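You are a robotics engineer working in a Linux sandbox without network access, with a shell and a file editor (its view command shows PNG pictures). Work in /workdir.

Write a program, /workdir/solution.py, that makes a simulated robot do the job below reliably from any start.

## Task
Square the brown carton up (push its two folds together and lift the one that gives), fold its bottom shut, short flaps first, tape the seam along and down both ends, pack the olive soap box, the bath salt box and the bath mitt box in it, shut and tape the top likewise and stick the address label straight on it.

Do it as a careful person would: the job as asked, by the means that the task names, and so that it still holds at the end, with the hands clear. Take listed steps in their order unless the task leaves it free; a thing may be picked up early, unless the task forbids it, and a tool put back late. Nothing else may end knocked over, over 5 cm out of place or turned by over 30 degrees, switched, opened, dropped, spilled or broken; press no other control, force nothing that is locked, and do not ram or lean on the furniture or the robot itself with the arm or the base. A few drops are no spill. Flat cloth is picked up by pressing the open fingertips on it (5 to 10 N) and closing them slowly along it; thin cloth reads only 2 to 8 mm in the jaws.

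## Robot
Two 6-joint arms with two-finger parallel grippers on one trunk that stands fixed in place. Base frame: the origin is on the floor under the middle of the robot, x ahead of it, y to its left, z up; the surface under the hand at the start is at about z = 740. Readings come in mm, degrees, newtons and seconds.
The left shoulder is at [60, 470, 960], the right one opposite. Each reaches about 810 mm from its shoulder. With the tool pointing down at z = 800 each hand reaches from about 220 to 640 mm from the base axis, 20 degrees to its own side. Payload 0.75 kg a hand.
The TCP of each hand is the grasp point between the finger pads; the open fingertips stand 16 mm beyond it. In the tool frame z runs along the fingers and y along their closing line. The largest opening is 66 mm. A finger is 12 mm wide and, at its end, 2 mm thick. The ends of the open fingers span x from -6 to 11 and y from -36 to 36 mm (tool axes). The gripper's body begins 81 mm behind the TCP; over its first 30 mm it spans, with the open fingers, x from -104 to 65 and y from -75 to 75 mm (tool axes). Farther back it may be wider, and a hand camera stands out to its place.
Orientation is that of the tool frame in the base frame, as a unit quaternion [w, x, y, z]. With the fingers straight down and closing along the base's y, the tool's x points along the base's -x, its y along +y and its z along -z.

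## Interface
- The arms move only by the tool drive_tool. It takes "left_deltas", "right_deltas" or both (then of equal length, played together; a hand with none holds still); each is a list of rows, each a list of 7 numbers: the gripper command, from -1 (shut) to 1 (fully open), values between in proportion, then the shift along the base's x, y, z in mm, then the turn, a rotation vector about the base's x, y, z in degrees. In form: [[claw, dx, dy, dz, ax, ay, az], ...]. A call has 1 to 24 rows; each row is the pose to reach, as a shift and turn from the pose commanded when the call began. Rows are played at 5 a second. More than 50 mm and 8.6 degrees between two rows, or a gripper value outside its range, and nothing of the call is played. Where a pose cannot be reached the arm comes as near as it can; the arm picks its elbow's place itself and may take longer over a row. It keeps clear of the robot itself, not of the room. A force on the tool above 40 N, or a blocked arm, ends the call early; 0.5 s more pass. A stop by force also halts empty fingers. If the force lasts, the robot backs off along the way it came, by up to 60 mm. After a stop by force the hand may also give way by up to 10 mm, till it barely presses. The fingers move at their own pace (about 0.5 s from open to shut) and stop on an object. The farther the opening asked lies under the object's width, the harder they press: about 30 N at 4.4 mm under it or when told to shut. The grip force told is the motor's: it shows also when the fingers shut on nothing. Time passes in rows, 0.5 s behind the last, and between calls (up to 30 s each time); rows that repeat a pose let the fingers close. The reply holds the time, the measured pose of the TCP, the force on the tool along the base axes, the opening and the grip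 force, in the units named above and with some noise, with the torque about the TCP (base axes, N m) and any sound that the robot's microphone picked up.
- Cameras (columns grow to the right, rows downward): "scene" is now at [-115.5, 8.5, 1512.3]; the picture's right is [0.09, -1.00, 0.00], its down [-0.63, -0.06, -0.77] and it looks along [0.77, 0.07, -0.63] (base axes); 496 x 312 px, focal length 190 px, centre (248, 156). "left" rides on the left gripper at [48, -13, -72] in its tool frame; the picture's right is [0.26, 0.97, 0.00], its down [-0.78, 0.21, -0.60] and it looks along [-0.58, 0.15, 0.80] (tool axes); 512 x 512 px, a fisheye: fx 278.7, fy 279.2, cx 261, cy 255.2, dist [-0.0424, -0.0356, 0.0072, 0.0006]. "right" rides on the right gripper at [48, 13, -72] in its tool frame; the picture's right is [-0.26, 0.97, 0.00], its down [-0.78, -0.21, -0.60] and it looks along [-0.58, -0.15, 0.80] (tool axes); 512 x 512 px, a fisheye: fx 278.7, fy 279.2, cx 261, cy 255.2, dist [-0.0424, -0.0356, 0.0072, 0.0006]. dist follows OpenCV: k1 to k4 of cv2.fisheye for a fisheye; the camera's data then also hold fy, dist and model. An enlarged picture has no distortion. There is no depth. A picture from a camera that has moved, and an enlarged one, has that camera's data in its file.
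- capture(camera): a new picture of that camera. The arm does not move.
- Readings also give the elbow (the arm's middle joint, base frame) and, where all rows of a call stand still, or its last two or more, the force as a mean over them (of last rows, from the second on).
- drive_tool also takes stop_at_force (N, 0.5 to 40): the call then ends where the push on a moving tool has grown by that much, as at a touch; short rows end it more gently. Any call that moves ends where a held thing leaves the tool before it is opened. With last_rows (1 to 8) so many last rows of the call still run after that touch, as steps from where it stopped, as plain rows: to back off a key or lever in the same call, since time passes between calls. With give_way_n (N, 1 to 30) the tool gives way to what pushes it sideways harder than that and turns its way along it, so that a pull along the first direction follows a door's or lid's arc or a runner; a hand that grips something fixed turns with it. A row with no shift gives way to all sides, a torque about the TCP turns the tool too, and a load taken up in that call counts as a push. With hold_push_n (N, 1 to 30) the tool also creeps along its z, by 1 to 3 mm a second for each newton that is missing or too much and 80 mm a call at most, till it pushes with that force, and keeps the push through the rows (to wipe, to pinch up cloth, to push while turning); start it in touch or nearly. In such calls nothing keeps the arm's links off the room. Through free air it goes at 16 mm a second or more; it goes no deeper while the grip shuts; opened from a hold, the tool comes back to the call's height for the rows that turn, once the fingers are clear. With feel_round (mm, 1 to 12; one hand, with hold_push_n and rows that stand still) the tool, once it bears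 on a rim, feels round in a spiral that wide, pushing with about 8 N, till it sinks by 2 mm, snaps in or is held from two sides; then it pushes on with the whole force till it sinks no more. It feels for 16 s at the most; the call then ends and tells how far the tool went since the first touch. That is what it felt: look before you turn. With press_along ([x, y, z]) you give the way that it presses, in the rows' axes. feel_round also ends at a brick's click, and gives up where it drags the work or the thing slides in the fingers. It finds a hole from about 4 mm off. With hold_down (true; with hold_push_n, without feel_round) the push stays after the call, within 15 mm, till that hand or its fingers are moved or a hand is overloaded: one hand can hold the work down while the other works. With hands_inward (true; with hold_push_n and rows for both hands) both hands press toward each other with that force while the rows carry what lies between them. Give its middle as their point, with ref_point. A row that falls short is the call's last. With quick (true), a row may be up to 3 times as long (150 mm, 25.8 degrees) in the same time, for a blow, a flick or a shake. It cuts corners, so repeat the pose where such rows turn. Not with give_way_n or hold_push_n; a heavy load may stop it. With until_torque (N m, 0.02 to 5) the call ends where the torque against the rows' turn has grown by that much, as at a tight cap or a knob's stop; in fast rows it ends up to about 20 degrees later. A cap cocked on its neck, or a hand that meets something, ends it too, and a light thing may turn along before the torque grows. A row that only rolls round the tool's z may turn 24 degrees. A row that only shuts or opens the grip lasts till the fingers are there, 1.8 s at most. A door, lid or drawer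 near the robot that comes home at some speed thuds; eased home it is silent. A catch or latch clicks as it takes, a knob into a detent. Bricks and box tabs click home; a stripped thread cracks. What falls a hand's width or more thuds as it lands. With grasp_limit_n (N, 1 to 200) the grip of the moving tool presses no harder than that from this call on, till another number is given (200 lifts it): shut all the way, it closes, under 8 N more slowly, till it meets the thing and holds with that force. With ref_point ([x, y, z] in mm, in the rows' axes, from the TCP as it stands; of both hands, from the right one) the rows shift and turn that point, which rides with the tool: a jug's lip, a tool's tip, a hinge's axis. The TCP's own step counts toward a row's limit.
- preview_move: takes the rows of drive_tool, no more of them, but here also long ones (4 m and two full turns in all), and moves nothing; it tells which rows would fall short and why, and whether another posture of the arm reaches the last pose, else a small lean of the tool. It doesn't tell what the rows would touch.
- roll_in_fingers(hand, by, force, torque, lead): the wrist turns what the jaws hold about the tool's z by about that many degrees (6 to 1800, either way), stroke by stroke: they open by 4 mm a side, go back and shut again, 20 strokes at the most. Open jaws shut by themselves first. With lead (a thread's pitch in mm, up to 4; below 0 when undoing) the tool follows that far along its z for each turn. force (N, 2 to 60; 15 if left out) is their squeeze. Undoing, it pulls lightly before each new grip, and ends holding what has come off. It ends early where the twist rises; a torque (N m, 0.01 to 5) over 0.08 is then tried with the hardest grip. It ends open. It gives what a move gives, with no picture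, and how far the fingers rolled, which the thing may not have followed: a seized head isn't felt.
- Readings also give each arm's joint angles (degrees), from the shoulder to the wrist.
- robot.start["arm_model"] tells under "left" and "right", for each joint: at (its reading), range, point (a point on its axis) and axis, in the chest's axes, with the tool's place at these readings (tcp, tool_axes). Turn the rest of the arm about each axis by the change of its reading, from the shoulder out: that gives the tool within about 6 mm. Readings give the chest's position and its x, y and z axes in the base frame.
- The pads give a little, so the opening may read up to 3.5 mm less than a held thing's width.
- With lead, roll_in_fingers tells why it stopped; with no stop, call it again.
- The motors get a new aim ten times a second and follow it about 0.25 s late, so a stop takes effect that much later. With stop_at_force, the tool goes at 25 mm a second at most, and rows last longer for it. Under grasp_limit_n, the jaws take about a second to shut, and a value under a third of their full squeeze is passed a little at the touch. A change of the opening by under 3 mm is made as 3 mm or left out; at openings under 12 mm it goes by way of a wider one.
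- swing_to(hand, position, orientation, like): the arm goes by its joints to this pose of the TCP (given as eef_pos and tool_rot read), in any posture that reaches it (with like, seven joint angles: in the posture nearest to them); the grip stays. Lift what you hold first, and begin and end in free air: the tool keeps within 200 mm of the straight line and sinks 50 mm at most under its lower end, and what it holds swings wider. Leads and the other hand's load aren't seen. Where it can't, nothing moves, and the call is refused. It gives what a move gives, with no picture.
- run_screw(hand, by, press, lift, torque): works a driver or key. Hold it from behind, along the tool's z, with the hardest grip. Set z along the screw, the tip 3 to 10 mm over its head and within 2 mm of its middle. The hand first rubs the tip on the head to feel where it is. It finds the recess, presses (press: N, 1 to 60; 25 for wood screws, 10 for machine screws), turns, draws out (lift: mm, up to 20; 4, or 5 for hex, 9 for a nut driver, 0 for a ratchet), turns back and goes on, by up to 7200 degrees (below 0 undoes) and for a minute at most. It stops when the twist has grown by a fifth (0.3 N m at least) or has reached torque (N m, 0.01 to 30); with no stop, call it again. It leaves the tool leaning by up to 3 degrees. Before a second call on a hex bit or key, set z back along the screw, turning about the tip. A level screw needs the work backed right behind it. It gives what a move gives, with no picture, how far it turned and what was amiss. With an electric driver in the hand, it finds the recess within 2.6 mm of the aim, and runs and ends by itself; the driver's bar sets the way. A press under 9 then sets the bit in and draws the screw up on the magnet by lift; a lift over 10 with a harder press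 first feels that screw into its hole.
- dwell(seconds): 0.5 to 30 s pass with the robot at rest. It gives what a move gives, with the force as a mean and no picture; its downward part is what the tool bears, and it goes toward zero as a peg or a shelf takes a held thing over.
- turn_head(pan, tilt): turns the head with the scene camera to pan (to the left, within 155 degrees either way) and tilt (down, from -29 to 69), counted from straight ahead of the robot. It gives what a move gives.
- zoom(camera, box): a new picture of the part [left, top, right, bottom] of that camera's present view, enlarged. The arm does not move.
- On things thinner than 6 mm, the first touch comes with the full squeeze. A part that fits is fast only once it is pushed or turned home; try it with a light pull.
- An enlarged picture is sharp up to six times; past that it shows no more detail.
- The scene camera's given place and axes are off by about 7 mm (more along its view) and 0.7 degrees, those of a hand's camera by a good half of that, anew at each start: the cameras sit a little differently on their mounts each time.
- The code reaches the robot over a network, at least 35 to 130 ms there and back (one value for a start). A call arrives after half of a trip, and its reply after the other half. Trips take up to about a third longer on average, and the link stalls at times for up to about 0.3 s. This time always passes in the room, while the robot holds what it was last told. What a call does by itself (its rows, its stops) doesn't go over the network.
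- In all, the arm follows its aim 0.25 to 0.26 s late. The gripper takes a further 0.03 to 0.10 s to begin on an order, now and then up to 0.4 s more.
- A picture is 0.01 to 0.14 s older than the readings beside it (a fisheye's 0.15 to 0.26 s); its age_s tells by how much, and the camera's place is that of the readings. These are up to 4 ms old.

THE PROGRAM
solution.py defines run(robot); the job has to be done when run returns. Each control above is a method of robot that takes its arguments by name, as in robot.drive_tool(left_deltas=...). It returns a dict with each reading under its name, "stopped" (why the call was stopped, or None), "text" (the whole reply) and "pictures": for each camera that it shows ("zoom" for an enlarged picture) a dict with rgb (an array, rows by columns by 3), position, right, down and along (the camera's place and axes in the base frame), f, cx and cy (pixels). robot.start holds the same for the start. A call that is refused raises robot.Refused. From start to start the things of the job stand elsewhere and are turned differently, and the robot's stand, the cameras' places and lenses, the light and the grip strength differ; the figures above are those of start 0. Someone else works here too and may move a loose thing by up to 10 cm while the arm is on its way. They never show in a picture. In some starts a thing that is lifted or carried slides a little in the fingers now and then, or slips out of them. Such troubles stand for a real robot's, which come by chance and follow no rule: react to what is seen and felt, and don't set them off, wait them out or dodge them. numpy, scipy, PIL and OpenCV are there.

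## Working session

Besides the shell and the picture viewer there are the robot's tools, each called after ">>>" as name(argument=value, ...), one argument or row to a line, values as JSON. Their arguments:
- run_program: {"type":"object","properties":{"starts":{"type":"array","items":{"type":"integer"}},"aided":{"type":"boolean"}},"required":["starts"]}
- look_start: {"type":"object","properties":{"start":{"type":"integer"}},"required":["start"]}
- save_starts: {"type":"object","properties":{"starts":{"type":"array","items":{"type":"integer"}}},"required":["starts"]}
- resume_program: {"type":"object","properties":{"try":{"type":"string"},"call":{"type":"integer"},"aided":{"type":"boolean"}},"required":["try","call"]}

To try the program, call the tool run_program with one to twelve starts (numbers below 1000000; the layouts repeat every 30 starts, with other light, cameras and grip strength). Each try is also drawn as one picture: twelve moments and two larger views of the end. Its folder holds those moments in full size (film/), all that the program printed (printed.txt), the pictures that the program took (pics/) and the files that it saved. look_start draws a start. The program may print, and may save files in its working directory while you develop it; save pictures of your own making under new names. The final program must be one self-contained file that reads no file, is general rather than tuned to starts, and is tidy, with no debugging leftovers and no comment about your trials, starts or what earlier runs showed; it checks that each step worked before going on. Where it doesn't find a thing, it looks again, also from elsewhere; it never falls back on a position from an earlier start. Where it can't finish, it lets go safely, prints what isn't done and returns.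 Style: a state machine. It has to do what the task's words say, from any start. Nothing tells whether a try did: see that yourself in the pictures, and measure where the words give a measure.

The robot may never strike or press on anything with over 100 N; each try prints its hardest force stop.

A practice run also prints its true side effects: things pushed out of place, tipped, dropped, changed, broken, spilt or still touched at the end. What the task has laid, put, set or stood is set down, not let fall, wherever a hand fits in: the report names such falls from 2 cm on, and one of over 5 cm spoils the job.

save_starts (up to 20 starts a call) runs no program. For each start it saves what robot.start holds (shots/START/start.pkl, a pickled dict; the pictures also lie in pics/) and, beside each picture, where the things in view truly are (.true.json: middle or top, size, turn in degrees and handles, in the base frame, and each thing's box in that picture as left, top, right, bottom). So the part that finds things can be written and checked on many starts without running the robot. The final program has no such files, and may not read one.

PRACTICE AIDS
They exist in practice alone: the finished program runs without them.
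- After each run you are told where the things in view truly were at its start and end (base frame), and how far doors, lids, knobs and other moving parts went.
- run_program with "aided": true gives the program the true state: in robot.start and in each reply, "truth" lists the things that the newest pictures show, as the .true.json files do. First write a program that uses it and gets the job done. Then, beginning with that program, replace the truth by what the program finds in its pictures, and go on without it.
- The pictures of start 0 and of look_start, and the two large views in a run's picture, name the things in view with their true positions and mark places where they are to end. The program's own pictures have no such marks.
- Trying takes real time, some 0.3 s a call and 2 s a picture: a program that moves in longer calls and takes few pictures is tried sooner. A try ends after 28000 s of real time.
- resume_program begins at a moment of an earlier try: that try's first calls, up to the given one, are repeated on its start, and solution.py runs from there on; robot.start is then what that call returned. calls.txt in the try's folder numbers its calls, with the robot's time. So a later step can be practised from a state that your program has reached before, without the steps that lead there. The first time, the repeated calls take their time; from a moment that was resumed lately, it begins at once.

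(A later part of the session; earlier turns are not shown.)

```bash
cd /workdir && cat src/a_base.py
```

```text
"""Squares a flat carton, tapes its bottom, packs three boxes, tapes its top and labels it.

Millimetres, degrees and newtons throughout, in the robot's base frame.
"""
import itertools
import math
import re
from collections import Counter
from contextlib import suppress
from dataclasses import dataclass, field, replace
from functools import cached_property

import cv2
import numpy as np
from scipy.optimize import least_squares
from scipy.spatial.transform import Rotation

# ---------------------------------------------------------------- geometry

EX, EY, EZ = np.eye(3)
LEFT, RIGHT = "left", "right"


class Trouble(Exception):
    """A step cannot be done as things stand."""


def vec(*values):
    return np.array(values, float)


def norm(v):
    return float(np.linalg.norm(v))


def unit(v):
    return np.asarray(v, float) / norm(v)


def sin(angle):
    return math.sin(math.radians(angle))


def cos(angle):
    return math.cos(math.radians(angle))


def heading(angle):
    return vec(cos(angle), sin(angle), 0)


def bearing(v):
    return math.degrees(math.atan2(v[1], v[0]))


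def wrap(angle, period=360.0):
    return (angle + period / 2) % period - period / 2


def turn_by(rotvec):
    return Rotation.from_rotvec(rotvec, degrees=True).as_matrix()


def turn(axis, angle):
    return turn_by(unit(axis) * angle)


def turn_between(start, end):
    return Rotation.from_matrix(end @ start.T).as_rotvec(degrees=True)


def tool(azimuth, tilt, roll=0.0):
    """Fingers down, their tips swung out by tilt toward azimuth, rolled about themselves."""
    return turn(EZ, azimuth) @ turn(EY, 180 - tilt) @ turn(EZ, roll)


def tool_along(fingers, closing):
    z = unit(fingers)
    y = unit(closing - z * (z @ closing))
    return np.column_stack([np.cross(y, z), y, z])


def tool_leaning(direction, lean, sideways=0.0, closing=None):
    """Fingers down, their tips swung by lean along direction and by sideways to the left of it."""
    left = np.cross(EZ, direction)
    fingers = (sin(lean) * direction - cos(lean) * EZ) * cos(sideways) + sin(sideways) * left
    return tool_along(fingers, direction * cos(lean) + EZ * sin(lean) if closing is None else closing)


def rolled(rot, angle):
    return rot @ turn(EZ, angle)


def wrench(force, lever=(0, 0, 0)):
    return np.concatenate([force, np.cross(lever, force)])


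# ---------------------------------------------------------------- arms

TABLE = 740.0
TIP = 16.0
OPENING = 66.0
SHUT, OPEN = -1.0, 1.0
UPPER_ARM, FOREARM, ELBOW_OFFSET = 305.9, 300.0, 11.31
PAD_MIDDLE = vec(3.3, 0, 0)
HAND = vec(0, 0, 199.7) + PAD_MIDDLE
JOINT_LOW, JOINT_HIGH = vec(-175, -102, 14, -172, -103, -172), vec(175, 69, 176, 172, 124, 172)
JOINT_STIFFNESS = vec(55, 265, 227, 25, 110, 10) * math.radians(1) * 1000
JOINT_STEP = vec(7, 7, 10, 14, 10, 16)
EASY_BEND, LEAST_BEND = 54.0, 36.0
MAX_ROWS = 24
NO_LOAD = np.zeros(6)
TRUNK_EDGE_X, TRUNK_EDGE_Z = 167.0, 825.0
HAND_BALLS = np.array([(0, 40, -72, 55), (0, -40, -72, 55), (-91, 0, -108, 39), (0, 0, -152, 58), (0, 0, -195, 44)])
HAND_CORNERS = np.array([(x, side * y, z) for x, y in ((-104, 22), (-28, 66), (28, 66), (65, 26))
                         for side in (-1, 1) for z in (-81, -100, -120)])


def hand_balls(aim):
    return aim.pos + (HAND_BALLS[:, :3] - PAD_MIDDLE) @ aim.rot.T


def trunk_gap(aim):
    beyond = np.maximum(hand_balls(aim)[:, [0, 2]] - (TRUNK_EDGE_X, TRUNK_EDGE_Z), 0)
    return np.min(np.hypot(*beyond.T) - HAND_BALLS[:, 3])


def hand_gap(one, other):
    distances = np.linalg.norm(hand_balls(one)[:, None] - hand_balls(other), axis=2)
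    return np.min(distances - HAND_BALLS[:, 3:] - HAND_BALLS[:, 3])


def jaws(width):
    return float(np.clip(2 * width / OPENING - 1, SHUT, OPEN))


@dataclass
class Aim:
    """A waypoint: TCP pose, grip and the wrench that the hand exerts. None keeps the last value."""
    pos: np.ndarray = None
    rot: np.ndarray = None
    grip: float = None
    load: np.ndarray = None

    def after(self, last):
        pairs = zip(vars(self).values(), vars(last).values())
        return Aim(*(old if new is None else new for new, old in pairs))

    def toward(self, other, share):
        return Aim(self.pos + share * (other.pos - self.pos),
                   turn_by(share * turn_between(self.rot, other.rot)) @ self.rot,
                   other.grip, self.load + share * (other.load - self.load))


def filled_in(aims, last):
    """The aims, with more between those that lie far apart."""
    for i, aim in enumerate(aims):
        aim = aim.after(last)
        count = math.ceil(max(norm(aim.pos - last.pos) / 50, norm(turn_between(last.rot, aim.rot)) / 15)) if i else 1
        yield from (last.toward(aim, j / count) for j in range(1, count))
        yield (last := aim)


def tip_at(point, rot, force=(0, 0, 0), grip=None):
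    """Aim that puts the fingertips at point, where they exert force."""
    lever = TIP * rot[:, 2]
    return Aim(point - lever, rot, grip, wrench(np.asarray(force, float), lever))


class Arm:
    """Kinematics of one arm, and the commands that make up for its sag, friction and softness.

    Poses and joint angles are the true ones, which lie by offset off those that the robot reads.
    """

    def __init__(self, side):
        self.side = side
        self.sign = 1 if side == RIGHT else -1
        self.shoulder = vec(60, -470 * self.sign, 960)
        self.pos = self.rot = self.joints = self.width = self.reading = None
        self.aim = self.planned = self.commanded = self.sent = None
        self.offset, self.drag, self.trim = np.zeros((3, 6))
        self.trunk_due = 6.0

    def read(self, reply):
        w, x, y, z = reply[self.side + "_tool_rot"]
        self.reading = (np.array(reply[self.side + "_eef_pos"], float), Rotation.from_quat([x, y, z, w]).as_matrix(),
                        np.delete(np.array(reply[self.side + "_joint angles"], float), 2))
        self.width = reply[self.side + "_width"]
        self.pos, self.rot, self.joints = self.true_state(self.reading, self.offset)

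    def true_state(self, reading, offset):
        pos, rot, q = reading
        (read_pos, read_rot), (true_pos, true_rot) = self.chain(q)[:2], self.chain(q + offset)[:2]
        return pos + rot @ PAD_MIDDLE + true_pos - read_pos, true_rot @ read_rot.T @ rot, q + offset

    def as_read(self, q):
        return Aim(*self.chain(q - self.offset)[:2])

    def as_sent(self, q):
        read = self.as_read(q)
        return read.pos - read.rot @ PAD_MIDDLE, read.rot

    def nearest_press(self, rot, force):
        """Least x at which the trunk lets the fingertips come down on the table and press there."""
        return next((x for x in range(340, 380, 3)
                     if self.least_bend([tip_at(vec(x - 24, -20, TABLE + 22), rot), tip_at(vec(x, -20, TABLE), rot, -force * EZ)])), 380)

    def adopt_reading(self, grip):
        self.aim = Aim(self.pos, self.rot, grip, NO_LOAD)
        self.planned = self.commanded = self.joints
        self.sent = self.reading[:2]

    def set_offset(self, offset):
        change, self.offset = offset - self.offset, offset
        self.planned, self.commanded = self.planned + change, self.commanded + change
        self.aim = Aim(*self.chain(self.planned)[:2]).after(self.aim)
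        self.pos, self.rot, self.joints = self.true_state(self.reading, offset)

    @property
    def tip(self):
        return self.pos + TIP * self.rot[:, 2]

    @property
    def lag(self):
        return self.aim.pos - self.pos

    def chain(self, q):
        """TCP position and rotation, and each joint's axis and a point on it."""
        base = turn(EZ, self.sign * q[0])
        out, across = base[:, 0], base[:, 1]
        rise, pitch = 90 - ELBOW_OFFSET - q[1], 90 - q[1] - q[2]
        elbow = self.shoulder + UPPER_ARM * (out * cos(rise) + EZ * sin(rise))
        forearm = base @ turn(EY, -pitch) @ turn(EX, self.sign * q[3])
        wrist = elbow + FOREARM * forearm[:, 0]
        rot = forearm @ turn(EY, q[4] + 90) @ turn(EZ, self.sign * q[5])
        axes = np.array([self.sign * EZ, across, across, self.sign * forearm[:, 0], forearm[:, 1],
                         self.sign * rot[:, 2]])
        points = np.array([self.shoulder, self.shoulder, elbow, wrist, wrist, wrist])
        return wrist + rot @ HAND, rot, axes, points

    def solve(self, pos, rot, near=None, flex_sign=1):
        """Joint angles for a pose, or None; the wrist is bent as it is in near, or else by flex_sign."""
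        reach = pos - rot @ HAND - self.shoulder
        span = norm(reach)
        if not 60 < span < UPPER_ARM + FOREARM - 1:
            return None
        lift = math.acos((UPPER_ARM ** 2 + span ** 2 - FOREARM ** 2) / (2 * UPPER_ARM * span))
        bend = math.acos((UPPER_ARM ** 2 + FOREARM ** 2 - span ** 2) / (2 * UPPER_ARM * FOREARM))
        rise = math.degrees(math.asin(reach[2] / span) + lift)
        pitch = rise - 180 + math.degrees(bend)
        local = (turn(EZ, bearing(reach)) @ turn(EY, -pitch)).T @ rot
        options = []
        for side in (flex_sign, -flex_sign):
            flex = side * math.degrees(math.acos(np.clip(local[0, 2], -1, 1)))
            twist = math.degrees(math.atan2(side * local[1, 2], -side * local[2, 2]))
            roll = bearing(((turn(EX, twist) @ turn(EY, flex + 90)).T @ local)[:, 0])
            options.append(vec(self.sign * bearing(reach), 90 - ELBOW_OFFSET - rise,
                               rise + ELBOW_OFFSET - pitch, self.sign * twist, flex, self.sign * roll))
        q = options[0] if near is None else min(options, key=lambda o: abs(wrap(o[3] - near[3])))
        return q if np.all((JOINT_LOW < q - self.offset) & (q - self.offset < JOINT_HIGH)) else None

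    def bend(self, aim):
        q = self.solve(aim.pos, aim.rot, self.planned)
        return 0.0 if q is None else q[2]

    def least_bend(self, aims, flex_sign=1, beside=None):
        """How far the elbow stays bent along aims; 0 if they cannot be followed, or not beside (other arm, its joint angles).

        The robot keeps its hands off itself by its readings, so there has to be room by these as well as in truth.
        """
        others = [(Aim(*beside[0].chain(beside[1])[:2]), beside[0].as_read(beside[1]))] if beside else []
        near, least = None, 180.0
        for aim in filled_in(aims, self.aim):
            q = self.solve(aim.pos, aim.rot, near, flex_sign)
            if q is None or (near is not None and (np.abs(q - near).max() > 60 or q[4] * near[4] < 0)):
                return 0.0
            read, angles = self.as_read(q), q - self.offset
            if min(abs(q[4]), abs(angles[4])) < 7 or max(abs(angles[[3, 5]])) > 167:
                return 0.0
            if min(trunk_gap(aim) + 4, trunk_gap(self.as_read(q + self.yielding(q, aim.load)))) < self.trunk_due or any(
                    min(hand_gap(aim, other) + 8, hand_gap(read, other_read)) < 4 for other, other_read in others):
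                return 0.0
            near, least = q, min(least, q[2])
        return least

    def joint_line(self, q):
        """Aims along the joints' straight way to q; None if that straightens the wrist, dips or nears the trunk."""
        line = [Aim(*self.chain(joints)[:2]) for joints in np.linspace(self.joints, q, math.ceil(np.abs(q - self.joints).max() / 8) + 2)]
        lowest = min(line[0].pos[2], line[-1].pos[2]) - 25
        if q[4] * self.joints[4] > 0 and all(aim.pos[2] > lowest and trunk_gap(aim) > 15 for aim in line[1:-1]):
            return line[1:]

    def halfway(self, aim, q):
        """A high pose on the way to aim, with the wrist turned half the way to q, and its joint angles; or None."""
        middle = (self.joints + q) / 2
        pos, rot = self.chain(middle)[:2]
        height = max(self.pos[2], aim.pos[2], pos[2]) + 30
        for spot in ((self.pos + aim.pos) / 2 + 30 * EX, pos):
            via = replace(aim, pos=np.append(spot[:2], height), rot=rot)
            if (joints := self.solve(via.pos, rot, middle)) is not None:
                return via, joints

    def yielding(self, q, load):
        """How far the joints give under a load."""
        pos, _, axes, points = self.chain(q)
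        return (np.cross(axes, pos - points) @ load[:3] + axes @ load[3:]) / JOINT_STIFFNESS

    def sag_and_friction(self, q):
        _, rot, axes, _ = self.chain(q)
        z, x = axes @ np.cross(EZ, rot[:, 2]), axes @ np.cross(EZ, rot[:, 0])
        upper, fore = sin(q[1] + ELBOW_OFFSET), sin(q[1] + q[2])
        sag = vec(0, 0.948 * upper + 0.78 * fore + 0.132 * z[2] - 0.168, 0.228 * fore + 0.138 * z[2] + 0.168,
                  0.468 * z[3] - 0.048 * x[3] - 0.03, 0.14 * z[4] - 0.077 * x[4] - 0.017, -0.17 * x[5] - 0.02)
        friction = vec(0.13, 0.216 + 0.519 * abs(sag[1]), 0.42, 0.15 + 0.19 * abs(sag[3]), 0.23, 0.14)
        return sag, 0.9 * friction

    def advance(self, aim, q=None):
        """Take aim as the next one, and return the joint angles to command for it."""
        q = self.solve(aim.pos, aim.rot, self.planned) if q is None else q
        if q is None:
            raise Trouble(f"the {self.side} arm cannot reach {np.round(aim.pos)}")
        loaded = q + self.yielding(q, aim.load)
        travel = loaded - self.planned - self.yielding(self.planned, self.aim.load)
        self.drag = np.clip(self.drag + travel / 0.08, -1, 1)
        self.aim, self.planned = aim, q
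        sag, friction = self.sag_and_friction(q)
        return loaded - sag + friction * self.drag + self.trim

    def is_one_row(self, start, end):
        start, end = self.as_read(start), self.as_read(end)
        return norm(end.pos - start.pos) < 45 and norm(turn_between(start.rot, end.rot)) < 7.8

    def deltas(self, rows):
        """Rows of joint angles and grip, in the form that drive_tool takes."""
        (pos, rot), poses = self.sent, [self.as_sent(row[:6]) for row in rows]
        return [[float(row[6]), *(p - pos).tolist(), *turn_between(rot, r).tolist()] for row, (p, r) in zip(rows, poses)]

    def correct(self):
        """Learn from where the joints have come to rest."""
        q = self.solve(self.pos, self.rot, self.planned)
        error = self.planned - (self.joints if q is None else q)
        for j in np.flatnonzero(np.abs(error) > 0.05):
            if error[j] * self.drag[j] > 0 and abs(self.drag[j]) > 0.5:
                self.trim[j] += np.clip(error[j], -1.5, 1.5)
            else:
                self.drag[j] = 0.8 * np.sign(error[j])


def sample(track, time):
    index = min(max(math.ceil(time - 1e-9), 1), len(track) - 1)
    share = np.clip(index - time, 0, 1)
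    return np.append(track[index, :6] + share * (track[index - 1, :6] - track[index, :6]), track[index, 6])


def eased(tracks, start, end, care):
    """Times along the arms' tracks for one call. A straight elbow that starts abruptly reads as a blow."""
    times = [start, start]
    while times[-1] < end and len(times) < MAX_ROWS + 2:
        rate = 1 / care
        for arm, track in tracks.items():
            before, here, ahead = (sample(track, t)[:6] for t in (times[-2], times[-1], times[-1] + 1))
            step = np.abs(ahead - here) + 1e-9
            speed = max((here[2] - before[2]) * np.sign(ahead[2] - here[2]), 0)
            top_speed = np.interp(here[2], (45, 60, 75, 100), (1.2, 2.4, 4.5, 10)) / care
            rate = min(rate, min(speed + top_speed / 2, top_speed) / step[2], np.min(JOINT_STEP / step))
        while not all(arm.is_one_row(*(sample(track, t)[:6] for t in (times[-1], times[-1] + rate))) for arm, track in tracks.items()):
            rate *= 0.7
        times.append(min(times[-1] + rate, end))
    return times[2:]


class Rig:
    """Both arms of the robot."""

    def __init__(self, robot):
        self.robot = robot
        self.left, self.right = Arm(LEFT), Arm(RIGHT)
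        self.heard = Counter()
        self.read(robot.start)
        for arm in self.arms:
            arm.adopt_reading(jaws(arm.width))

    @property
    def arms(self):
        return self.left, self.right

    def read(self, reply):
        for arm in self.arms:
            arm.read(reply)
        self.heard.update(re.findall(r"\b(?:rip|snap)\b", reply["text"]))
        return reply

    def wait(self, seconds):
        parts = math.ceil(seconds / 30)
        for _ in range(parts):
            self.read(self.robot.dwell(seconds=seconds / parts))

    def swing(self, arm, aim, flex_sign=1):
        """Through free air, by the joints."""
        aim = replace(aim.after(arm.aim), grip=arm.aim.grip)
        q = arm.solve(aim.pos, aim.rot, flex_sign=flex_sign)
        if q is None:
            raise Trouble(f"the {arm.side} arm cannot reach {np.round(aim.pos)}")
        self.swing_joints(arm, aim, q)

    def swing_joints(self, arm, aim, q, splits=2):
        """A swing for which the robot finds no way is driven row by row if it stays high, or else made in two halves."""
        arm.trim = np.zeros(6)
        arm.commanded = arm.advance(aim, q)
        arm.sent = pos, rot = arm.as_sent(arm.commanded)
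        x, y, z, w = Rotation.from_matrix(rot).as_quat().tolist()
        try:
            stopped = self.read(self.robot.swing_to(hand=arm.side, position=pos.tolist(), orientation=[w, x, y, z],
                                                    like=np.insert(q - arm.offset, 2, 0).tolist()))["stopped"]
        except self.robot.Refused as refusal:
            stopped = str(refusal)
            arm.adopt_reading(aim.grip)
            print("  refused", arm.joints, q)
            if line := arm.joint_line(q):
                return self.go(arm, *line, aim, swivel=7)
            if splits and (halfway := arm.halfway(aim, q)):
                self.swing_joints(arm, *halfway, splits - 1)
                return self.swing_joints(arm, aim, q, splits - 1)
        if stopped:
            self.give_up(stopped)

    def move(self, routes, step=28.0, swivel=6.0, pause=0, **options):
        """Drive the arms along their waypoints together, in rows of at most step and swivel."""
        routes = {arm: route if isinstance(route, list) else [route] for arm, route in routes.items()}
        before = [(arm, arm.aim, arm.planned, arm.drag) for arm in routes]
        try:
            rows = self.rows_along(routes, step, swivel)
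        except Trouble:
            for arm, *state in before:
                arm.aim, arm.planned, arm.drag = state
            raise
        self.play({arm: poses + poses[-1:] * pause for arm, poses in rows.items()}, options)

    @staticmethod
    def rows_along(routes, step, swivel):
        rows = {arm: [] for arm in routes}
        for i in range(max(map(len, routes.values()))):
            legs = {arm: (arm.aim, route[min(i, len(route) - 1)].after(arm.aim)) for arm, route in routes.items()}
            count = max(max(norm(b.pos - a.pos) / step, norm(turn_between(a.rot, b.rot)) / swivel,
                            norm(b.load[:3] - a.load[:3]) / 4, 1) for a, b in legs.values())
            count = math.ceil(count - 1e-6)
            for arm, (a, b) in legs.items():
                for j in range(count):
                    rows[arm].append(np.append(arm.advance(a.toward(b, (j + 1) / count)), b.grip))
        return rows

    def play(self, rows, options, care=1):
        """Send rows of joint angles and grip. After a stop by force, go on more gently, twice at most."""
        tracks = {arm: np.array([np.append(arm.commanded, track[0][6]), *track]) for arm, track in rows.items()}
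        end, now = len(next(iter(rows.values()))), 0.0
        while now < end:
            times = eased(tracks, now, end, care)
            deltas = {arm.side + "_deltas": arm.deltas([sample(track, t) for t in times]) for arm, track in tracks.items()}
            reply = self.read(self.robot.drive_tool(**deltas, **options))
            forced = re.search(r"row (\d+).*the force on the tool passed", reply["stopped"] or "")
            if forced and care < 4:
                return self.play(self.remainder(tracks, max(int(times[int(forced[1]) - 1]) - 2, 0)), options, 2 * care)
            for arm in tracks:
                arm.trunk_due += 3 * bool(re.search(arm.side + " hand out of reach.*body", reply["text"]))
            askew = re.search(r"row (\d+): [^;]*; short by [0-2]\.\d mm and [0-5]\.\d degrees", reply["text"])
            if reply["stopped"] or ("out of reach" in reply["text"] and not askew):
                self.give_up(reply["stopped"] or "out of reach")
            now = times[int(askew[1]) - 1 if askew else -1]
            for arm, track in tracks.items():
                arm.commanded = sample(track, now)[:6]
                arm.sent = arm.as_sent(arm.commanded)

    def remainder(self, tracks, first):
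        """Rows that lead both arms from where they were stopped back onto their tracks."""
        count, rows = len(next(iter(tracks.values()))) - first, {}
        for arm in self.arms:
            rest = tracks[arm][first:] if arm in tracks else np.tile(np.append(arm.commanded, arm.aim.grip), (count, 1))
            rows[arm] = [*np.linspace(np.append(arm.joints, rest[0, 6]), rest[0], 4)[1:-1], *rest]
            arm.commanded, arm.sent = arm.joints, arm.reading[:2]
        return rows

    def give_up(self, reason):
        for arm in self.arms:
            arm.adopt_reading(arm.aim.grip)
        raise Trouble(f"a move was stopped ({reason})")

    def go(self, arm, *route, **options):
        self.move({arm: list(route)}, **options)

    def shift(self, arm, offset, **options):
        self.go(arm, Aim(arm.aim.pos + offset), **options)

    def grip(self, arm, grip, **options):
        self.go(arm, Aim(grip=grip), pause=4, **options)

    def settle(self, *arms, tolerance=1.0):
        for rounds in range(4):
            astray = [arm for arm in arms if norm(arm.lag) > tolerance]
            if not astray:
                return
            for arm in astray:
                if norm(arm.lag) < 14:
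                    arm.correct()
                elif rounds:
                    self.give_up("something is in the way")
            self.move({arm: Aim() for arm in astray})

    def lower(self, arms, most, step=3.0):
        """Sink till the hands, or what they hold, are borne; tells whether it came to that."""
        for _ in range(math.ceil(most / step)):
            before = [arm.pos[2] for arm in arms]
            self.move({arm: Aim(arm.aim.pos - step * EZ) for arm in arms}, pause=1)
            if any(z - arm.pos[2] < 0.35 * step and arm.lag[2] < -3.5 for z, arm in zip(before, arms)):
                return True
        return False

    def press(self, arm, force):
        """Push with the fingertips from where they are."""
        self.go(arm, tip_at(arm.pos + TIP * arm.aim.rot[:, 2], arm.aim.rot, force))

    def relax(self, *arms):
        self.move({arm: Aim(load=NO_LOAD) for arm in arms})
```

```bash
cd /workdir && cat src/b_model.py
```

```text
# ---------------------------------------------------------------- the things

LENGTH, WIDTH, HEIGHT, FLAP, CARD = 200.0, 140.0, 96.0, 70.0, 3.5
SEAM = LENGTH + 2 * CARD
FRONT, RIGHT_WALL, BACK, LEFT_WALL = range(4)
BOTTOM, TOP = -1, 1
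BACK_BOTTOM = (BACK, BOTTOM)
WORK_HEADING = 150.0


@dataclass
class Carton:
    """Origin: middle of the front wall's inner face. Axes: along it, bottom to top, and inward."""
    origin: np.ndarray
    axes: np.ndarray
    shear: float = 2.0
    flaps: dict = field(default_factory=lambda: {(w, e): 0.0 for w in range(4) for e in (BOTTOM, TOP)})

    def point(self, u, v, w):
        return self.origin + self.axes @ vec(u, v, w)

    @property
    def middle(self):
        return self.point(WIDTH / 2 * cos(self.shear), 0, WIDTH / 2 * sin(self.shear))

    @property
    def lying(self):
        return abs(self.axes[2, 2]) > 0.5

    def wall_frame(self, wall):
        """Middle of a wall's inner face, the vector along it and its outward normal."""
        long, short = self.axes @ vec(LENGTH, 0, 0), self.axes @ vec(cos(self.shear), 0, sin(self.shear)) * WIDTH
        along, across = ((long, -short), (short, long), (-long, short), (-short, -long))[wall]
        return self.middle + across / 2, along, np.cross(self.axes[:, 1], unit(along))

    def flap_frame(self, flap):
        """Middle of a flap's hinge, the vector along it, the way to its free edge and its outward normal."""
        middle, along, normal = self.wall_frame(flap[0])
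        axial, angle = flap[1] * self.axes[:, 1], self.flaps[flap]
        facing = normal * cos(angle) + axial * sin(angle)
        hinge = middle + axial * (HEIGHT / 2 - flap[0] % 2 * CARD) + CARD / 2 * (normal - facing)
        return hinge, along, axial * cos(angle) - normal * sin(angle), facing

    def panels(self):
        """Corners of the inner faces of all walls and flaps, and their outward normals."""
        short = WIDTH * vec(cos(self.shear), 0, sin(self.shear))
        starts = np.array([-LENGTH / 2 * EX, LENGTH / 2 * EX, LENGTH / 2 * EX + short, short - LENGTH / 2 * EX])
        ends = starts[[1, 2, 3, 0]]
        outward = (ends - starts)[:, ::-1] * (1, 0, -1) / vec(LENGTH, WIDTH, LENGTH, WIDTH)[:, None]
        half = (HEIGHT / 2 - vec(0, CARD, 0, CARD))[:, None] * EY
        faces, normals = [[starts - half, ends - half, ends + half, starts + half]], [outward]
        for end in (BOTTOM, TOP):
            angles = np.radians([[self.flaps[wall, end]] for wall in range(4)])
            normals.append(outward * np.cos(angles) + end * EY * np.sin(angles))
            out = FLAP * (end * EY * np.cos(angles) - outward * np.sin(angles))
            hinge = end * half + CARD / 2 * (outward - normals[-1])
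            faces.append([starts + hinge, ends + hinge, ends + hinge + out, starts + hinge + out])
        return self.origin + np.hstack(faces).swapaxes(0, 1) @ self.axes.T, np.vstack(normals) @ self.axes.T

    def with_flaps(self, angles):
        return replace(self, flaps={**self.flaps, **angles})

    def moved(self, spot, angle):
        """The same carton, slid to spot and turned by angle."""
        spin = turn(EZ, angle)
        return replace(self, origin=np.append(spot[:2], self.middle[2]) + spin @ (self.origin - self.middle), axes=spin @ self.axes)

    def is_near(self, other, distance, angle):
        return norm(self.middle - other.middle) < distance and norm(turn_between(self.axes, other.axes)) < angle

    def gap(self, aim):
        """How near the hand comes to the standing carton, its flaps taken as shut."""
        balls = hand_balls(aim) - self.middle
        beyond = np.column_stack([np.abs(balls @ self.axes[:, ::2]), balls[:, 2]]) - vec(LENGTH, WIDTH, HEIGHT) / 2 - CARD
        return np.min(np.linalg.norm(np.maximum(beyond, 0), axis=1) - HAND_BALLS[:, 3])

    def standing(self, spot, direction, bottom_up):
        u, v = -heading(direction), -EZ if bottom_up else EZ
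        moved = replace(self, origin=np.zeros(3), axes=np.column_stack([u, v, np.cross(u, v)]))
        height = HEIGHT / 2 + (FLAP + 1 if bottom_up else CARD / 2)
        return replace(moved, origin=vec(spot[0], spot[1], TABLE + height) - moved.middle)


@dataclass(frozen=True)
class BoxKind:
    """Its length, thickness and height; its place along the carton; the hand's tilts that fit in there."""
    name: str
    colour: str
    size: tuple
    slot: float
    tilts: tuple


BOARD = (180, 220, 8)
BOX_FACES = np.array([(1, 3, 7, 5), (0, 1, 3, 2), (4, 5, 7, 6), (0, 1, 5, 4), (2, 3, 7, 6)])
BOXES = (BoxKind("olive soap box", "green", (85, 36, 56), -2, ((3, 0), (6, 3), (8, 6))),
         BoxKind("bath salt box", "pink", (70, 42, 66), 48, ((3, 10), (5, 15), (8, 20))),
         BoxKind("bath mitt box", "blue", (100, 30, 62), -50, ((3, -10), (3, -5), (3, 0), (8, 0))))


@dataclass
class Box:
    kind: BoxKind
    top: np.ndarray
    yaw: float

    @property
    def corners(self):
        signs = np.array([(i, j, k) for i in (-0.5, 0.5) for j in (-0.5, 0.5) for k in (-1, 0)])
        return self.top + signs * self.kind.size @ turn(EZ, self.yaw).T


LABEL_LENGTH, LABEL_WIDTH, LABEL_PINCH, FEEDER_Z = 90.0, 60.0, 13.0, TABLE + 75


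@dataclass
class Label:
    """Along points from the end that is pinched to the other one."""
    middle: np.ndarray
    along: np.ndarray

    @property
    def corners(self):
        across = np.cross(EZ, self.along)
        return np.array([self.middle + (i * LABEL_LENGTH * self.along + j * LABEL_WIDTH * across) / 2
                         for i, j in ((-1, -1), (1, -1), (1, 1), (-1, 1))])

    def pinched(self, grasp):
        pitch, aside, roll = grasp
        rot = tool(bearing(self.along), 90 - pitch, roll)
        return tip_at(self.middle - (LABEL_LENGTH / 2 - LABEL_PINCH) * self.along, turn(rot[:, 1] * np.sign(rot[2, 1]), aside) @ rot)


GUN_WEIGHT, ROLLER_RADIUS, HANDLE, GUN_TILT, GUN_LYING_Z = 5.0, 12.5, 22.0, 30.0, TABLE + 29
ROLLER, GUN_MASS_CENTRE, GUN_GRASP = vec(137, -51, 0), vec(15, -5, 0), vec(-54, -18, -21)
GUN_NOSE, ROLL, ROLL_RADIUS = vec(144, -58, -29), vec(35, 8, 0), 52.5
ON_NOSE, SWUNG_ASIDE = 80.0, 52.0


def cylinder(middle, radius, half_length):
    return np.array([middle + radius * heading(a) + end * half_length * EZ for a in range(0, 360, 18) for end in (-1, 1)])


HANDLE_SHAPE = np.array([(x + math.copysign(dx, x + 94), -18 + y * dy, z * dz) for x in (-152, -28) for y in (-1, 1) for z in (-1, 1)
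                         for dx, dy, dz in ((3, 8, 12), (0, 11, 12), (0, 8, 15))])
NECK_SHAPE = np.array(list(itertools.product((-48, -29), (-28, -8), (-25, -14))))
HUB_SHAPE, ROLL_SHAPE = cylinder(ROLL + 25 * EZ, 37, 0.5), cylinder(ROLL, ROLL_RADIUS, 24)
ROLLER_FRONT = np.array([ROLLER + ROLLER_RADIUS * heading(angle) + z * EZ for angle in (-110, -90, -70, -50) for z in (-24, 24)])


@dataclass
class Gun:
    """Axes: from handle to nose, from roller to blade, and upward as it lies. Once held, also the tool's pose in these."""
    origin: np.ndarray
    axes: np.ndarray
    hand_pos: np.ndarray = None
    hand_rot: np.ndarray = None
    pivot: float = 0.0

    def aim(self, roller, axes, force=(0, 0, 0), borne=1.0):
        """Aim that carries the gun with its roller at a point, where it exerts force."""
        lever = axes @ (ROLLER - self.hand_pos)
        load = wrench(borne * GUN_WEIGHT * EZ, axes @ (GUN_MASS_CENTRE - self.hand_pos)) + wrench(np.asarray(force, float), lever)
        return Aim(roller - lever, axes @ self.hand_rot, SHUT, load)

    def hanging(self, roller, run, lean, force=(0, 0, 0), bank=0.0):
        """The same with the nose down and the handle leaning ahead along run."""
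        nose, up = -sin(lean) * run - cos(lean) * EZ, np.cross(EZ, run)
        return self.aim(roller, np.column_stack([nose, np.cross(up, nose), up]) @ turn(EY, bank), force)

    def pose(self, pos, rot):
        """Origin and axes of the gun that a hand in this pose holds."""
        axes = rot @ self.hand_rot.T
        return pos - axes @ self.hand_pos, axes

    def roller(self, hand):
        origin, axes = self.pose(hand.pos, hand.rot)
        return origin + axes @ ROLLER

    def slipped(self, angle, slide=(0, 0, 0)):
        """The same gun, turned in the jaws about their closing line and slid between them."""
        return replace(self, hand_pos=self.hand_pos - slide, hand_rot=turn(EY, -angle) @ self.hand_rot, pivot=self.pivot + angle)

    def tipped(self, angle, height=0.0, delay=0.0):
        """Aim with the gun tipped up on its nose, so that its weight does not twist it in the jaws.

        Tipped farther than delay, it also swings aside from the feeder.
        """
        axes = turn(EZ, -np.interp(angle, (delay, ON_NOSE), (0, SWUNG_ASIDE))) @ turn(self.axes @ heading(55), angle) @ self.axes
        nose = self.origin + self.axes @ (GUN_NOSE + angle / 6 * EY) + height * EZ
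        return self.aim(nose + axes @ (ROLLER - GUN_NOSE), axes, (0, 0, 0 if height else -2))


def outline(middle, yaw, size):
    """Points round a level rectangle."""
    steps = np.linspace(-0.5, 0.5, 15)
    edges = np.array([point for end in (-0.5, 0.5) for step in steps for point in ((end, step), (step, end))])
    return middle + (edges * size[:2]) @ turn(EZ, yaw)[:, :2].T


@dataclass
class Lane:
    """The free part of the table: x of its front and back, the least x for pinning a flap, and what bounds it on either side."""
    front: float
    back: float
    pin: float
    gun: Gun
    boxes: list

    def __post_init__(self):
        """Where the leaflet leaves too little room, the carton may nudge it back, by 25 mm at most."""
        self.back = float(np.clip(self.pin + 218, self.back, self.back + 25))

    @property
    def gun_side(self):
        return (self.gun.origin + self.gun.axes @ ROLL)[1] + ROLL_RADIUS

    @property
    def box_side(self):
        return min(box.corners[:, 1].min() for box in self.boxes)

    @property
    def board(self):
        """Points round the board that the boxes stand on."""
        return outline(np.mean([box.top for box in self.boxes], axis=0), self.boxes[0].yaw, BOARD)

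    @property
    def nearest(self):
        """Least x of a lying carton's middle that leaves room for a hand in front of it."""
        return max(self.front + 142, self.pin + 114)

    def room(self, aims):
        """How near to the boxes and the tape gun a hand's body comes at these aims."""
        points = np.vstack([aim.pos + HAND_CORNERS @ aim.rot.T for aim in aims])
        gaps = [np.abs((points - box.top) @ turn(EZ, box.yaw)) - vec(*box.kind.size[:2], 0) / 2 for box in self.boxes]
        for gap, box in zip(gaps, self.boxes):
            gap[:, 2] = points[:, 2] - box.top[2]
        local = (points - self.gun.origin) @ self.gun.axes
        gaps += [np.abs(local - (-94, -18, 0)) - (59, 11, 15),
                 np.column_stack([np.hypot(*(local - ROLL)[:, :2].T) - ROLL_RADIUS, local[:, 2] - 29])]
        return min(gap.max(axis=1).min() for gap in gaps)

    def flat_place(self, carton):
        """Where the flat carton lies free, with room for a finger beside its right fold; None if it does so now."""
        gun = self.gun
        roll = gun.origin + (ROLL + ROLL_RADIUS * np.array([heading(a) for a in range(0, 360, 10)])) @ gun.axes.T
        handle = outline(gun.origin + gun.axes @ vec(-94, -18, 0), bearing(gun.axes[:, 0]), (118, 22))
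        things = np.vstack([self.board, roll, handle])

        def cost(place):
            x, y, yaw = place
            local = (things - (x, y, 0)) @ turn(EZ, yaw)
            beyond = np.abs(local[:, :2] - (WIDTH / 2, 0)) - ((LENGTH + WIDTH) / 2, HEIGHT / 2 + FLAP)
            finger = np.hypot(local[:, 0] - LENGTH / 2 - WIDTH - 18, local[:, 1] + 34).min()
            far = x + HEIGHT / 2 + FLAP + max(-100 * cos(yaw), 240 * cos(yaw))
            lacking = vec(14 - beyond.max(axis=1).min(), 42 - finger, far + 8 - self.back, self.nearest - x - 60 * cos(yaw))
            astray = vec((x - self.nearest) / 4, (y - 40) / 25, (yaw + 90) / 1.5)
            return np.sum(np.maximum(lacking, 0) ** 2 * (1, 1, 6, 1)) + np.sum(astray ** 2)

        x, y, yaw = min(itertools.product(range(410, 496, 6), range(-60, 280, 6), (-98, -94, -90, -86, -82)), key=cost)
        if cost((*carton.origin[:2], bearing(carton.axes[:, 0]))) > cost((x, y, yaw)) + 45:
            return Carton(vec(x, y, TABLE + CARD), turn(EZ, yaw))

    def squaring_place(self):
        low, high = self.gun_side + 205, self.box_side - 215
        x = min(self.nearest, self.back - 119)
        return vec(x, np.clip(0, low, high) if low < high else (low + high) / 2, TABLE + CARD)

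    def standing_place(self, wish, leftmost):
        """A spot for the standing carton and the heading of its seam."""
        x = max(360, self.front + 86)
        y = max(min(wish - (x - 360) / 2, leftmost), (self.gun.origin + self.gun.axes @ GUN_GRASP)[1] + 218)
        return vec(x, y, TABLE), WORK_HEADING + 0.06 * max(y, 0)

    def taping_place(self):
        return self.standing_place(-5, self.box_side - 220)

    def turning_places(self):
        spot, _ = self.taping_place()
        changes = sorted(itertools.product((0, 15, 30, -15), (0, -12, 12, -24, 24, -36), (0, 9, -9, 18)), key=norm)
        return [(vec(max(spot[0], 385) + dx, spot[1] + dy, TABLE), 162.0 + angle) for dx, dy, angle in changes]

    def packing_place(self):
        return self.standing_place(25, self.board[:, 1].min() - 122)
```

```bash
cd /workdir && sed -n 1,260p src/c_eye.py
```

```text
# ---------------------------------------------------------------- pictures

PICTURE_SIZE = vec(496, 312)
FINGER_SHAPE = np.array([(x, y, TIP - back) for back in (0, 70)
                         for x in (-5 - 0.3 * back, 5 + 0.17 * back) for y in (0.8, 1.8 + 0.39 * back)])


def ramp(values, low, high):
    return np.clip((values - low) / (high - low), 0, 1)


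def region(x_range, y_range, z):
    return np.array([(x, y, z) for x in x_range for y in y_range], float)


@dataclass
class Camera:
    """Its axes are rows: the picture's right, its down and the view."""
    position: np.ndarray
    axes: np.ndarray
    focal: float
    centre: np.ndarray

    @classmethod
    def of(cls, data):
        return cls(np.array(data["position"], float), np.array([data["right"], data["down"], data["along"]], float),
                   data["f"], vec(data["cx"], data["cy"]) - 0.5)

    def corrected(self, error):
        return replace(self, position=self.position + error[3:] @ self.axes, axes=turn_by(error[:3]) @ self.axes)

    def project(self, points):
        local = (points - self.position) @ self.axes.T
        return self.centre + self.focal * local[..., :2] / local[..., 2:]

    def on_level(self, pixel, z):
        ray = np.append((pixel - self.centre) / self.focal, 1) @ self.axes
        return self.position + ray * (z - self.position[2]) / ray[2]

    def scale(self, point):
        """Pixels to the millimetre there."""
        return self.focal / ((point - self.position) @ self.axes[2])


class Picture:
    """A picture of the head camera. Its colours are judged against the table's, which takes out the light."""

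    def __init__(self, camera, rgb, table_colour, table_front=100.0):
        self.camera = camera
        self.tone = np.log((rgb + 4.0) / (table_colour + 4)).astype(np.float32)
        red, blue = self.tone[..., 0] - self.tone[..., 1], self.tone[..., 2] - self.tone[..., 1]
        self.light = self.tone.max(axis=2)
        self.warmth = red - blue
        grey = 1 - ramp(np.maximum(np.abs(red - 0.03), np.abs(blue - 0.03)), 0.12, 0.2)
        self.colours = {
            "card": ramp(red, 0.08, 0.18) * ramp(-blue, 0.09, 0.19) * ramp(red, 1.1, 0.9),
            "red": ramp(red, 0.6, 0.8) * ramp(blue, -0.36, -0.24),
            "amber": ramp(red, 0.25, 0.4) * ramp(-blue, 0.33, 0.45),
            "green": ramp(-red, 0.15, 0.3) * ramp(-blue, 0.12, 0.27),
            "pink": ramp(red, 0.18, 0.3) * ramp(blue, -0.08, 0.04) * ramp(red, 0.95, 0.8),
            "blue": ramp(blue - red, 0.3, 0.5) * ramp(blue, 0.15, 0.3),
            "white": grey * ramp(self.tone.min(axis=2) + 0.1 * ramp(red, 0, 0.08), 0.16, 0.3),
            "table": grey * ramp(red, 0.07, 0.04) * ramp(self.light, -0.8, -0.6) * ramp(self.light, 0.35, 0.25)}
        floor = self.silhouette([region((0, table_front + 10), (-900, 900), TABLE)])
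        self.colours["card"] *= 1 - floor
        self.colours["dark"] = np.maximum((1 - self.colours["card"]) * ramp(self.light, -0.4, -0.55), floor)

    def evidence(self, colour, *unsure):
        """From 1 where the colour shows to -1 where another one does; 0 on those that may hide it."""
        own = self.colours[colour]
        hidden = np.clip(sum((self.colours[name] for name in unsure), np.zeros_like(own)), 0, 1)
        return own - (1 - own) * (1 - hidden)

    def values(self, image, points):
        """What an image of this picture's size holds where points show; 0 outside it."""
        pixels = self.camera.project(points).astype(np.float32)
        found = cv2.remap(image, pixels.reshape(-1, pixels.shape[-2], 2), None, cv2.INTER_LINEAR)
        return found.reshape(points.shape[:-1] + image.shape[2:])

    def silhouette(self, shapes):
        """Mask of the convex shapes, each given by its corners."""
        mask = np.zeros(self.light.shape, np.uint8)
        for shape in shapes:
            pixels = np.round(16 * self.camera.project(shape)).astype(np.int32)
            cv2.fillConvexPoly(mask, cv2.convexHull(pixels), 1, shift=4)
        return mask

    def total(self, image, shapes):
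        mask = self.silhouette(shapes)
        return cv2.mean(image, mask)[0] * cv2.countNonZero(mask)

    def share(self, image, shapes):
        return cv2.mean(image, self.silhouette(shapes))[0]

    def blob(self, colour, region, z):
        """Middle of the largest patch of a colour that lies in a region, if it is at the height z; or None."""
        mask = (self.colours[colour] > 0.5) * self.silhouette([region])
        count, _, stats, middles = cv2.connectedComponentsWithStats(cv2.morphologyEx(mask, cv2.MORPH_CLOSE, np.ones((3, 3))))
        areas = stats[1:, cv2.CC_STAT_AREA] / self.camera.scale(region.mean(axis=0)) ** 2
        return self.camera.on_level(middles[1 + areas.argmax()], z) if count > 1 and areas.max() > 500 else None

    @cached_property
    def slopes(self):
        """Gradients of light and of warmth, but for those round the robot's hands."""
        clear = cv2.erode(1 - self.colours["dark"], np.ones((5, 5)))
        return np.dstack([clear * cv2.Sobel(cv2.GaussianBlur(image, (0, 0), 1.2), -1, dx, 1 - dx, scale=1 / 8)
                          for image in (self.light, self.warmth) for dx in (1, 0)]), clear

    def edge_support(self, faces):
        """How well the picture bears out those edges of the flat faces that the faces themselves do not hide."""
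        eye = self.camera.position
        starts, ends = faces.reshape(-1, 3), np.roll(faces, -1, axis=1).reshape(-1, 3)
        points = starts[:, None] + np.linspace(0.06, 0.94, 9)[:, None] * (ends - starts)[:, None]
        sides = faces[:, 1] - faces[:, 0], faces[:, 3] - faces[:, 0]
        frames = np.linalg.inv(np.stack([*sides, eye - faces[:, 0]], axis=2))
        local = np.einsum("fij,epj->epfi", frames, points - eye)
        reach = -1 / np.minimum(local[..., 2], -1e-9)
        hidden = ((reach < 0.992) & (np.abs(local[..., :2] * reach[..., None] - 0.5) < 0.5).all(axis=3)).any(axis=2)
        runs = self.camera.project(ends) - self.camera.project(starts)
        slopes, clear = (self.values(image, points) for image in self.slopes)
        lengths = np.linalg.norm(runs, axis=1, keepdims=True)
        across = np.abs(slopes[..., ::2] * runs[:, None, 1:] - slopes[..., 1::2] * runs[:, None, :1]).sum(axis=2)
        return np.sum(~hidden * (lengths * across / (across + 0.04 * lengths + 1e-9) - 0.3 * lengths * clear)) / 9

    def fingertips(self, pos, rot, width, reach):
        """Where the ends of the open fingers show, within reach of where this pose puts them, and how plainly."""
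        half = 36
        darkness = cv2.copyMakeBorder(2 * ramp(np.exp(self.light), 0.8, 0.4) - 1, *[200] * 4, cv2.BORDER_CONSTANT, value=0)
        scores, tips = [], []
        for side in (-1, 1):
            pixels = self.camera.project(pos + ((FINGER_SHAPE + width / 2 * EY) * (1, side, 1)) @ rot.T)
            tips.append(pixels[:4].mean(axis=0))
            fine = np.zeros((8 * (2 * half + 1),) * 2, np.uint8)
            cv2.fillConvexPoly(fine, cv2.convexHull(np.round(8 * (pixels - tips[-1] + half + 0.5) - 0.5).astype(np.int32)), 255)
            finger = cv2.resize(fine, None, fx=1 / 8, fy=1 / 8, interpolation=cv2.INTER_AREA).astype(np.float32)
            weight = cv2.getGaussianKernel(2 * half + 1, norm(pixels[4:].mean(axis=0) - tips[-1]) / 4, cv2.CV_32F)
            template = (finger - cv2.GaussianBlur(finger, (0, 0), 2)) * weight * weight.T
            window = cv2.getRectSubPix(darkness, (2 * (half + reach) + 1,) * 2, tuple(tips[-1] + 200))
            scores.append(cv2.matchTemplate(window, template / np.abs(template).sum(), cv2.TM_CCORR))
        spread = np.ones((19, 19), np.uint8)
        both = cv2.dilate(scores[0], spread) + cv2.dilate(scores[1], spread)
        near = cv2.dilate(np.uint8(both == both.max()), spread)
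        peaks = [cv2.minMaxLoc(cv2.resize(score * near, None, fx=4, fy=4, interpolation=cv2.INTER_CUBIC)) for score in scores]
        return (np.array([tip + (np.array(peak[3]) - 1.5) / 4 - reach for tip, peak in zip(tips, peaks)]),
                np.array([peak[1] for peak in peaks]))


def climb(score, start, steps, levels):
    """Pattern search for the highest score, with steps that are halved levels times."""
    best = np.array(start, float)
    top = score(best)
    for level in range(levels):
        for _ in range(20):
            origin = best
            for move in [*np.diag(np.asarray(steps) / 2 ** level), None]:
                for trial in (best + move, best - move) if move is not None else (2 * best - origin,):
                    value = score(trial)
                    if value > top:
                        best, top = trial, value
                        break
            if best is origin:
                break
    return top, best


def fit_carton(picture, prior, flaps=(), wide=False):
    """The carton near prior, with its shear and the given flaps' angles, and the length of its edges that show."""
    not_tape = ramp(picture.warmth, 1.0, 0.85)
    evidence = picture.evidence("card", "dark", "green", "pink", "blue", "red") * not_tape

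    def carton(x):
        sheared = replace(prior, shear=prior.shear + x[3] * (prior.shear > 10)).with_flaps({f: x[4 + i] for i, f in enumerate(flaps)})
        return sheared.moved(prior.middle + vec(x[0], x[1], 0), x[2])

    def slabs(x):
        faces, normals = carton(x).panels()
        return np.hstack([faces, faces + CARD * normals[:, None]]), normals

    def outline_score(x):
        return picture.total(evidence, slabs(x)[0]) - (0.2 if prior.lying else 2) * x[3] ** 2 - 1e4 * max(abs(x[2]) - 75, 0)

    def edge_score(x):
        corners, normals = slabs(x)
        outside = np.sum(normals * (picture.camera.position - corners[:, 0]), axis=1) > 0
        return picture.edge_support(np.where(outside[:, None, None], corners[:, 4:], corners[:, :4]))

    def full_score(x):
        return outline_score(x) + 4 * edge_score(x)

    rest = [prior.flaps[flap] for flap in flaps]
    starts = [(0, 0, angle, 0) for angle in ((0, -30, 30, -60, 60) if wide else (0,))]
    _, x = max((climb(lambda x: outline_score([*x, *rest]), start, (24, 24, 10, 12), 3) for start in starts), key=lambda fit: fit[0])
    x = np.append(x, rest)
    for rounds in range(2):
        fits = [climb(lambda pose: full_score([*pose, *x[4:]]), start, (3, 3, 2, 2), 3) for start in (x[:4], np.zeros(4))]
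        _, x[:4] = max(fits, key=lambda fit: fit[0])
        for i in range(4, len(x)):
            angles = [angle for angle in range(-60 if flaps[i - 4] == BACK_BOTTOM else -15, 96, 3) if abs(angle - rest[i - 4]) <= 48]
            x[i] = max(angles, key=lambda angle: full_score(np.where(np.arange(len(x)) == i, angle, x)))
        if not flaps:
            break
    not_card = picture.share(np.maximum(-evidence, 0), slabs(x)[0])
    return carton(x), edge_score(x) / picture.camera.scale(prior.middle) - 3000 * max(not_card - 0.07, 0)


def fit_box(picture, kind, spot, foot=TABLE + BOARD[2]):
    colours = picture.colours
    evidence = colours[kind.colour] + 0.3 * (1 - sum(colours[other.colour] for other in BOXES)) - 1.3 * (colours["table"] + colours["card"])

    def box(x):
        return Box(kind, vec(x[0], x[1], foot + kind.size[2]), x[2])

    def score(x):
        return picture.total(evidence, [box(x).corners]) + 4 * picture.edge_support(box(x).corners[BOX_FACES])

    _, x = max((climb(lambda x: picture.total(evidence, [box(x).corners]), (*spot[:2], yaw), (12, 12, 16), 3) for yaw in range(0, 180, 45)),
               key=lambda fit: fit[0])
    _, x = max((climb(score, x + (0, 0, change), (2, 2, 3), 3) for change in range(-24, 25, 8)), key=lambda fit: fit[0])
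    return box(x), picture.share(colours[kind.colour], [box(x).corners])


def fit_gun(picture, spot):
    red = picture.evidence("red", "dark")
    roll = np.maximum(red, picture.evidence("amber", "dark"))

    def gun(x):
        axes = turn(EZ, x[2])
        return Gun(vec(x[0], x[1], GUN_LYING_Z) - axes @ ROLL, axes)

    def parts(x):
        placed = gun(x)
        return [placed.origin + shape @ placed.axes.T for shape in (HANDLE_SHAPE, HUB_SHAPE, ROLL_SHAPE)]

    def score(x):
        handle, hub, tape = parts(x)
        return picture.total(red, [handle, hub]) + picture.total(roll, [tape])

    _, x = max((climb(score, (*spot[:2], yaw), (12, 12, 8), 6) for yaw in (0, -25, 25, -50, 50)), key=lambda fit: fit[0])
    handle, hub, _ = parts(x)
    return gun(x), min(picture.share(picture.colours["red"], [hub]), 1 + picture.share(np.minimum(red, 0), [handle]))


def fit_label(picture, spot):
    evidence = cv2.morphologyEx(picture.evidence("white"), cv2.MORPH_CLOSE, np.ones((7, 7)))

    def label(x):
        return Label(vec(x[0], x[1], spot[2]), heading(x[2]))

    def score(x):
        return picture.total(evidence, [label(x).corners]) + 4 * picture.edge_support(label(x).corners[None])

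    _, x = max((climb(lambda x: picture.total(evidence, [label(x).corners]), (*spot[:2], yaw), (8, 8, 12), 3) for yaw in (0, -45, 45, 90)),
               key=lambda fit: fit[0])
    _, x = climb(score, (*x[:2], wrap(x[2], 180)), (1, 1, 1.5), 3)
    return label(x), picture.share(evidence, [label(x).corners])


# ---------------------------------------------------------------- the eye
```

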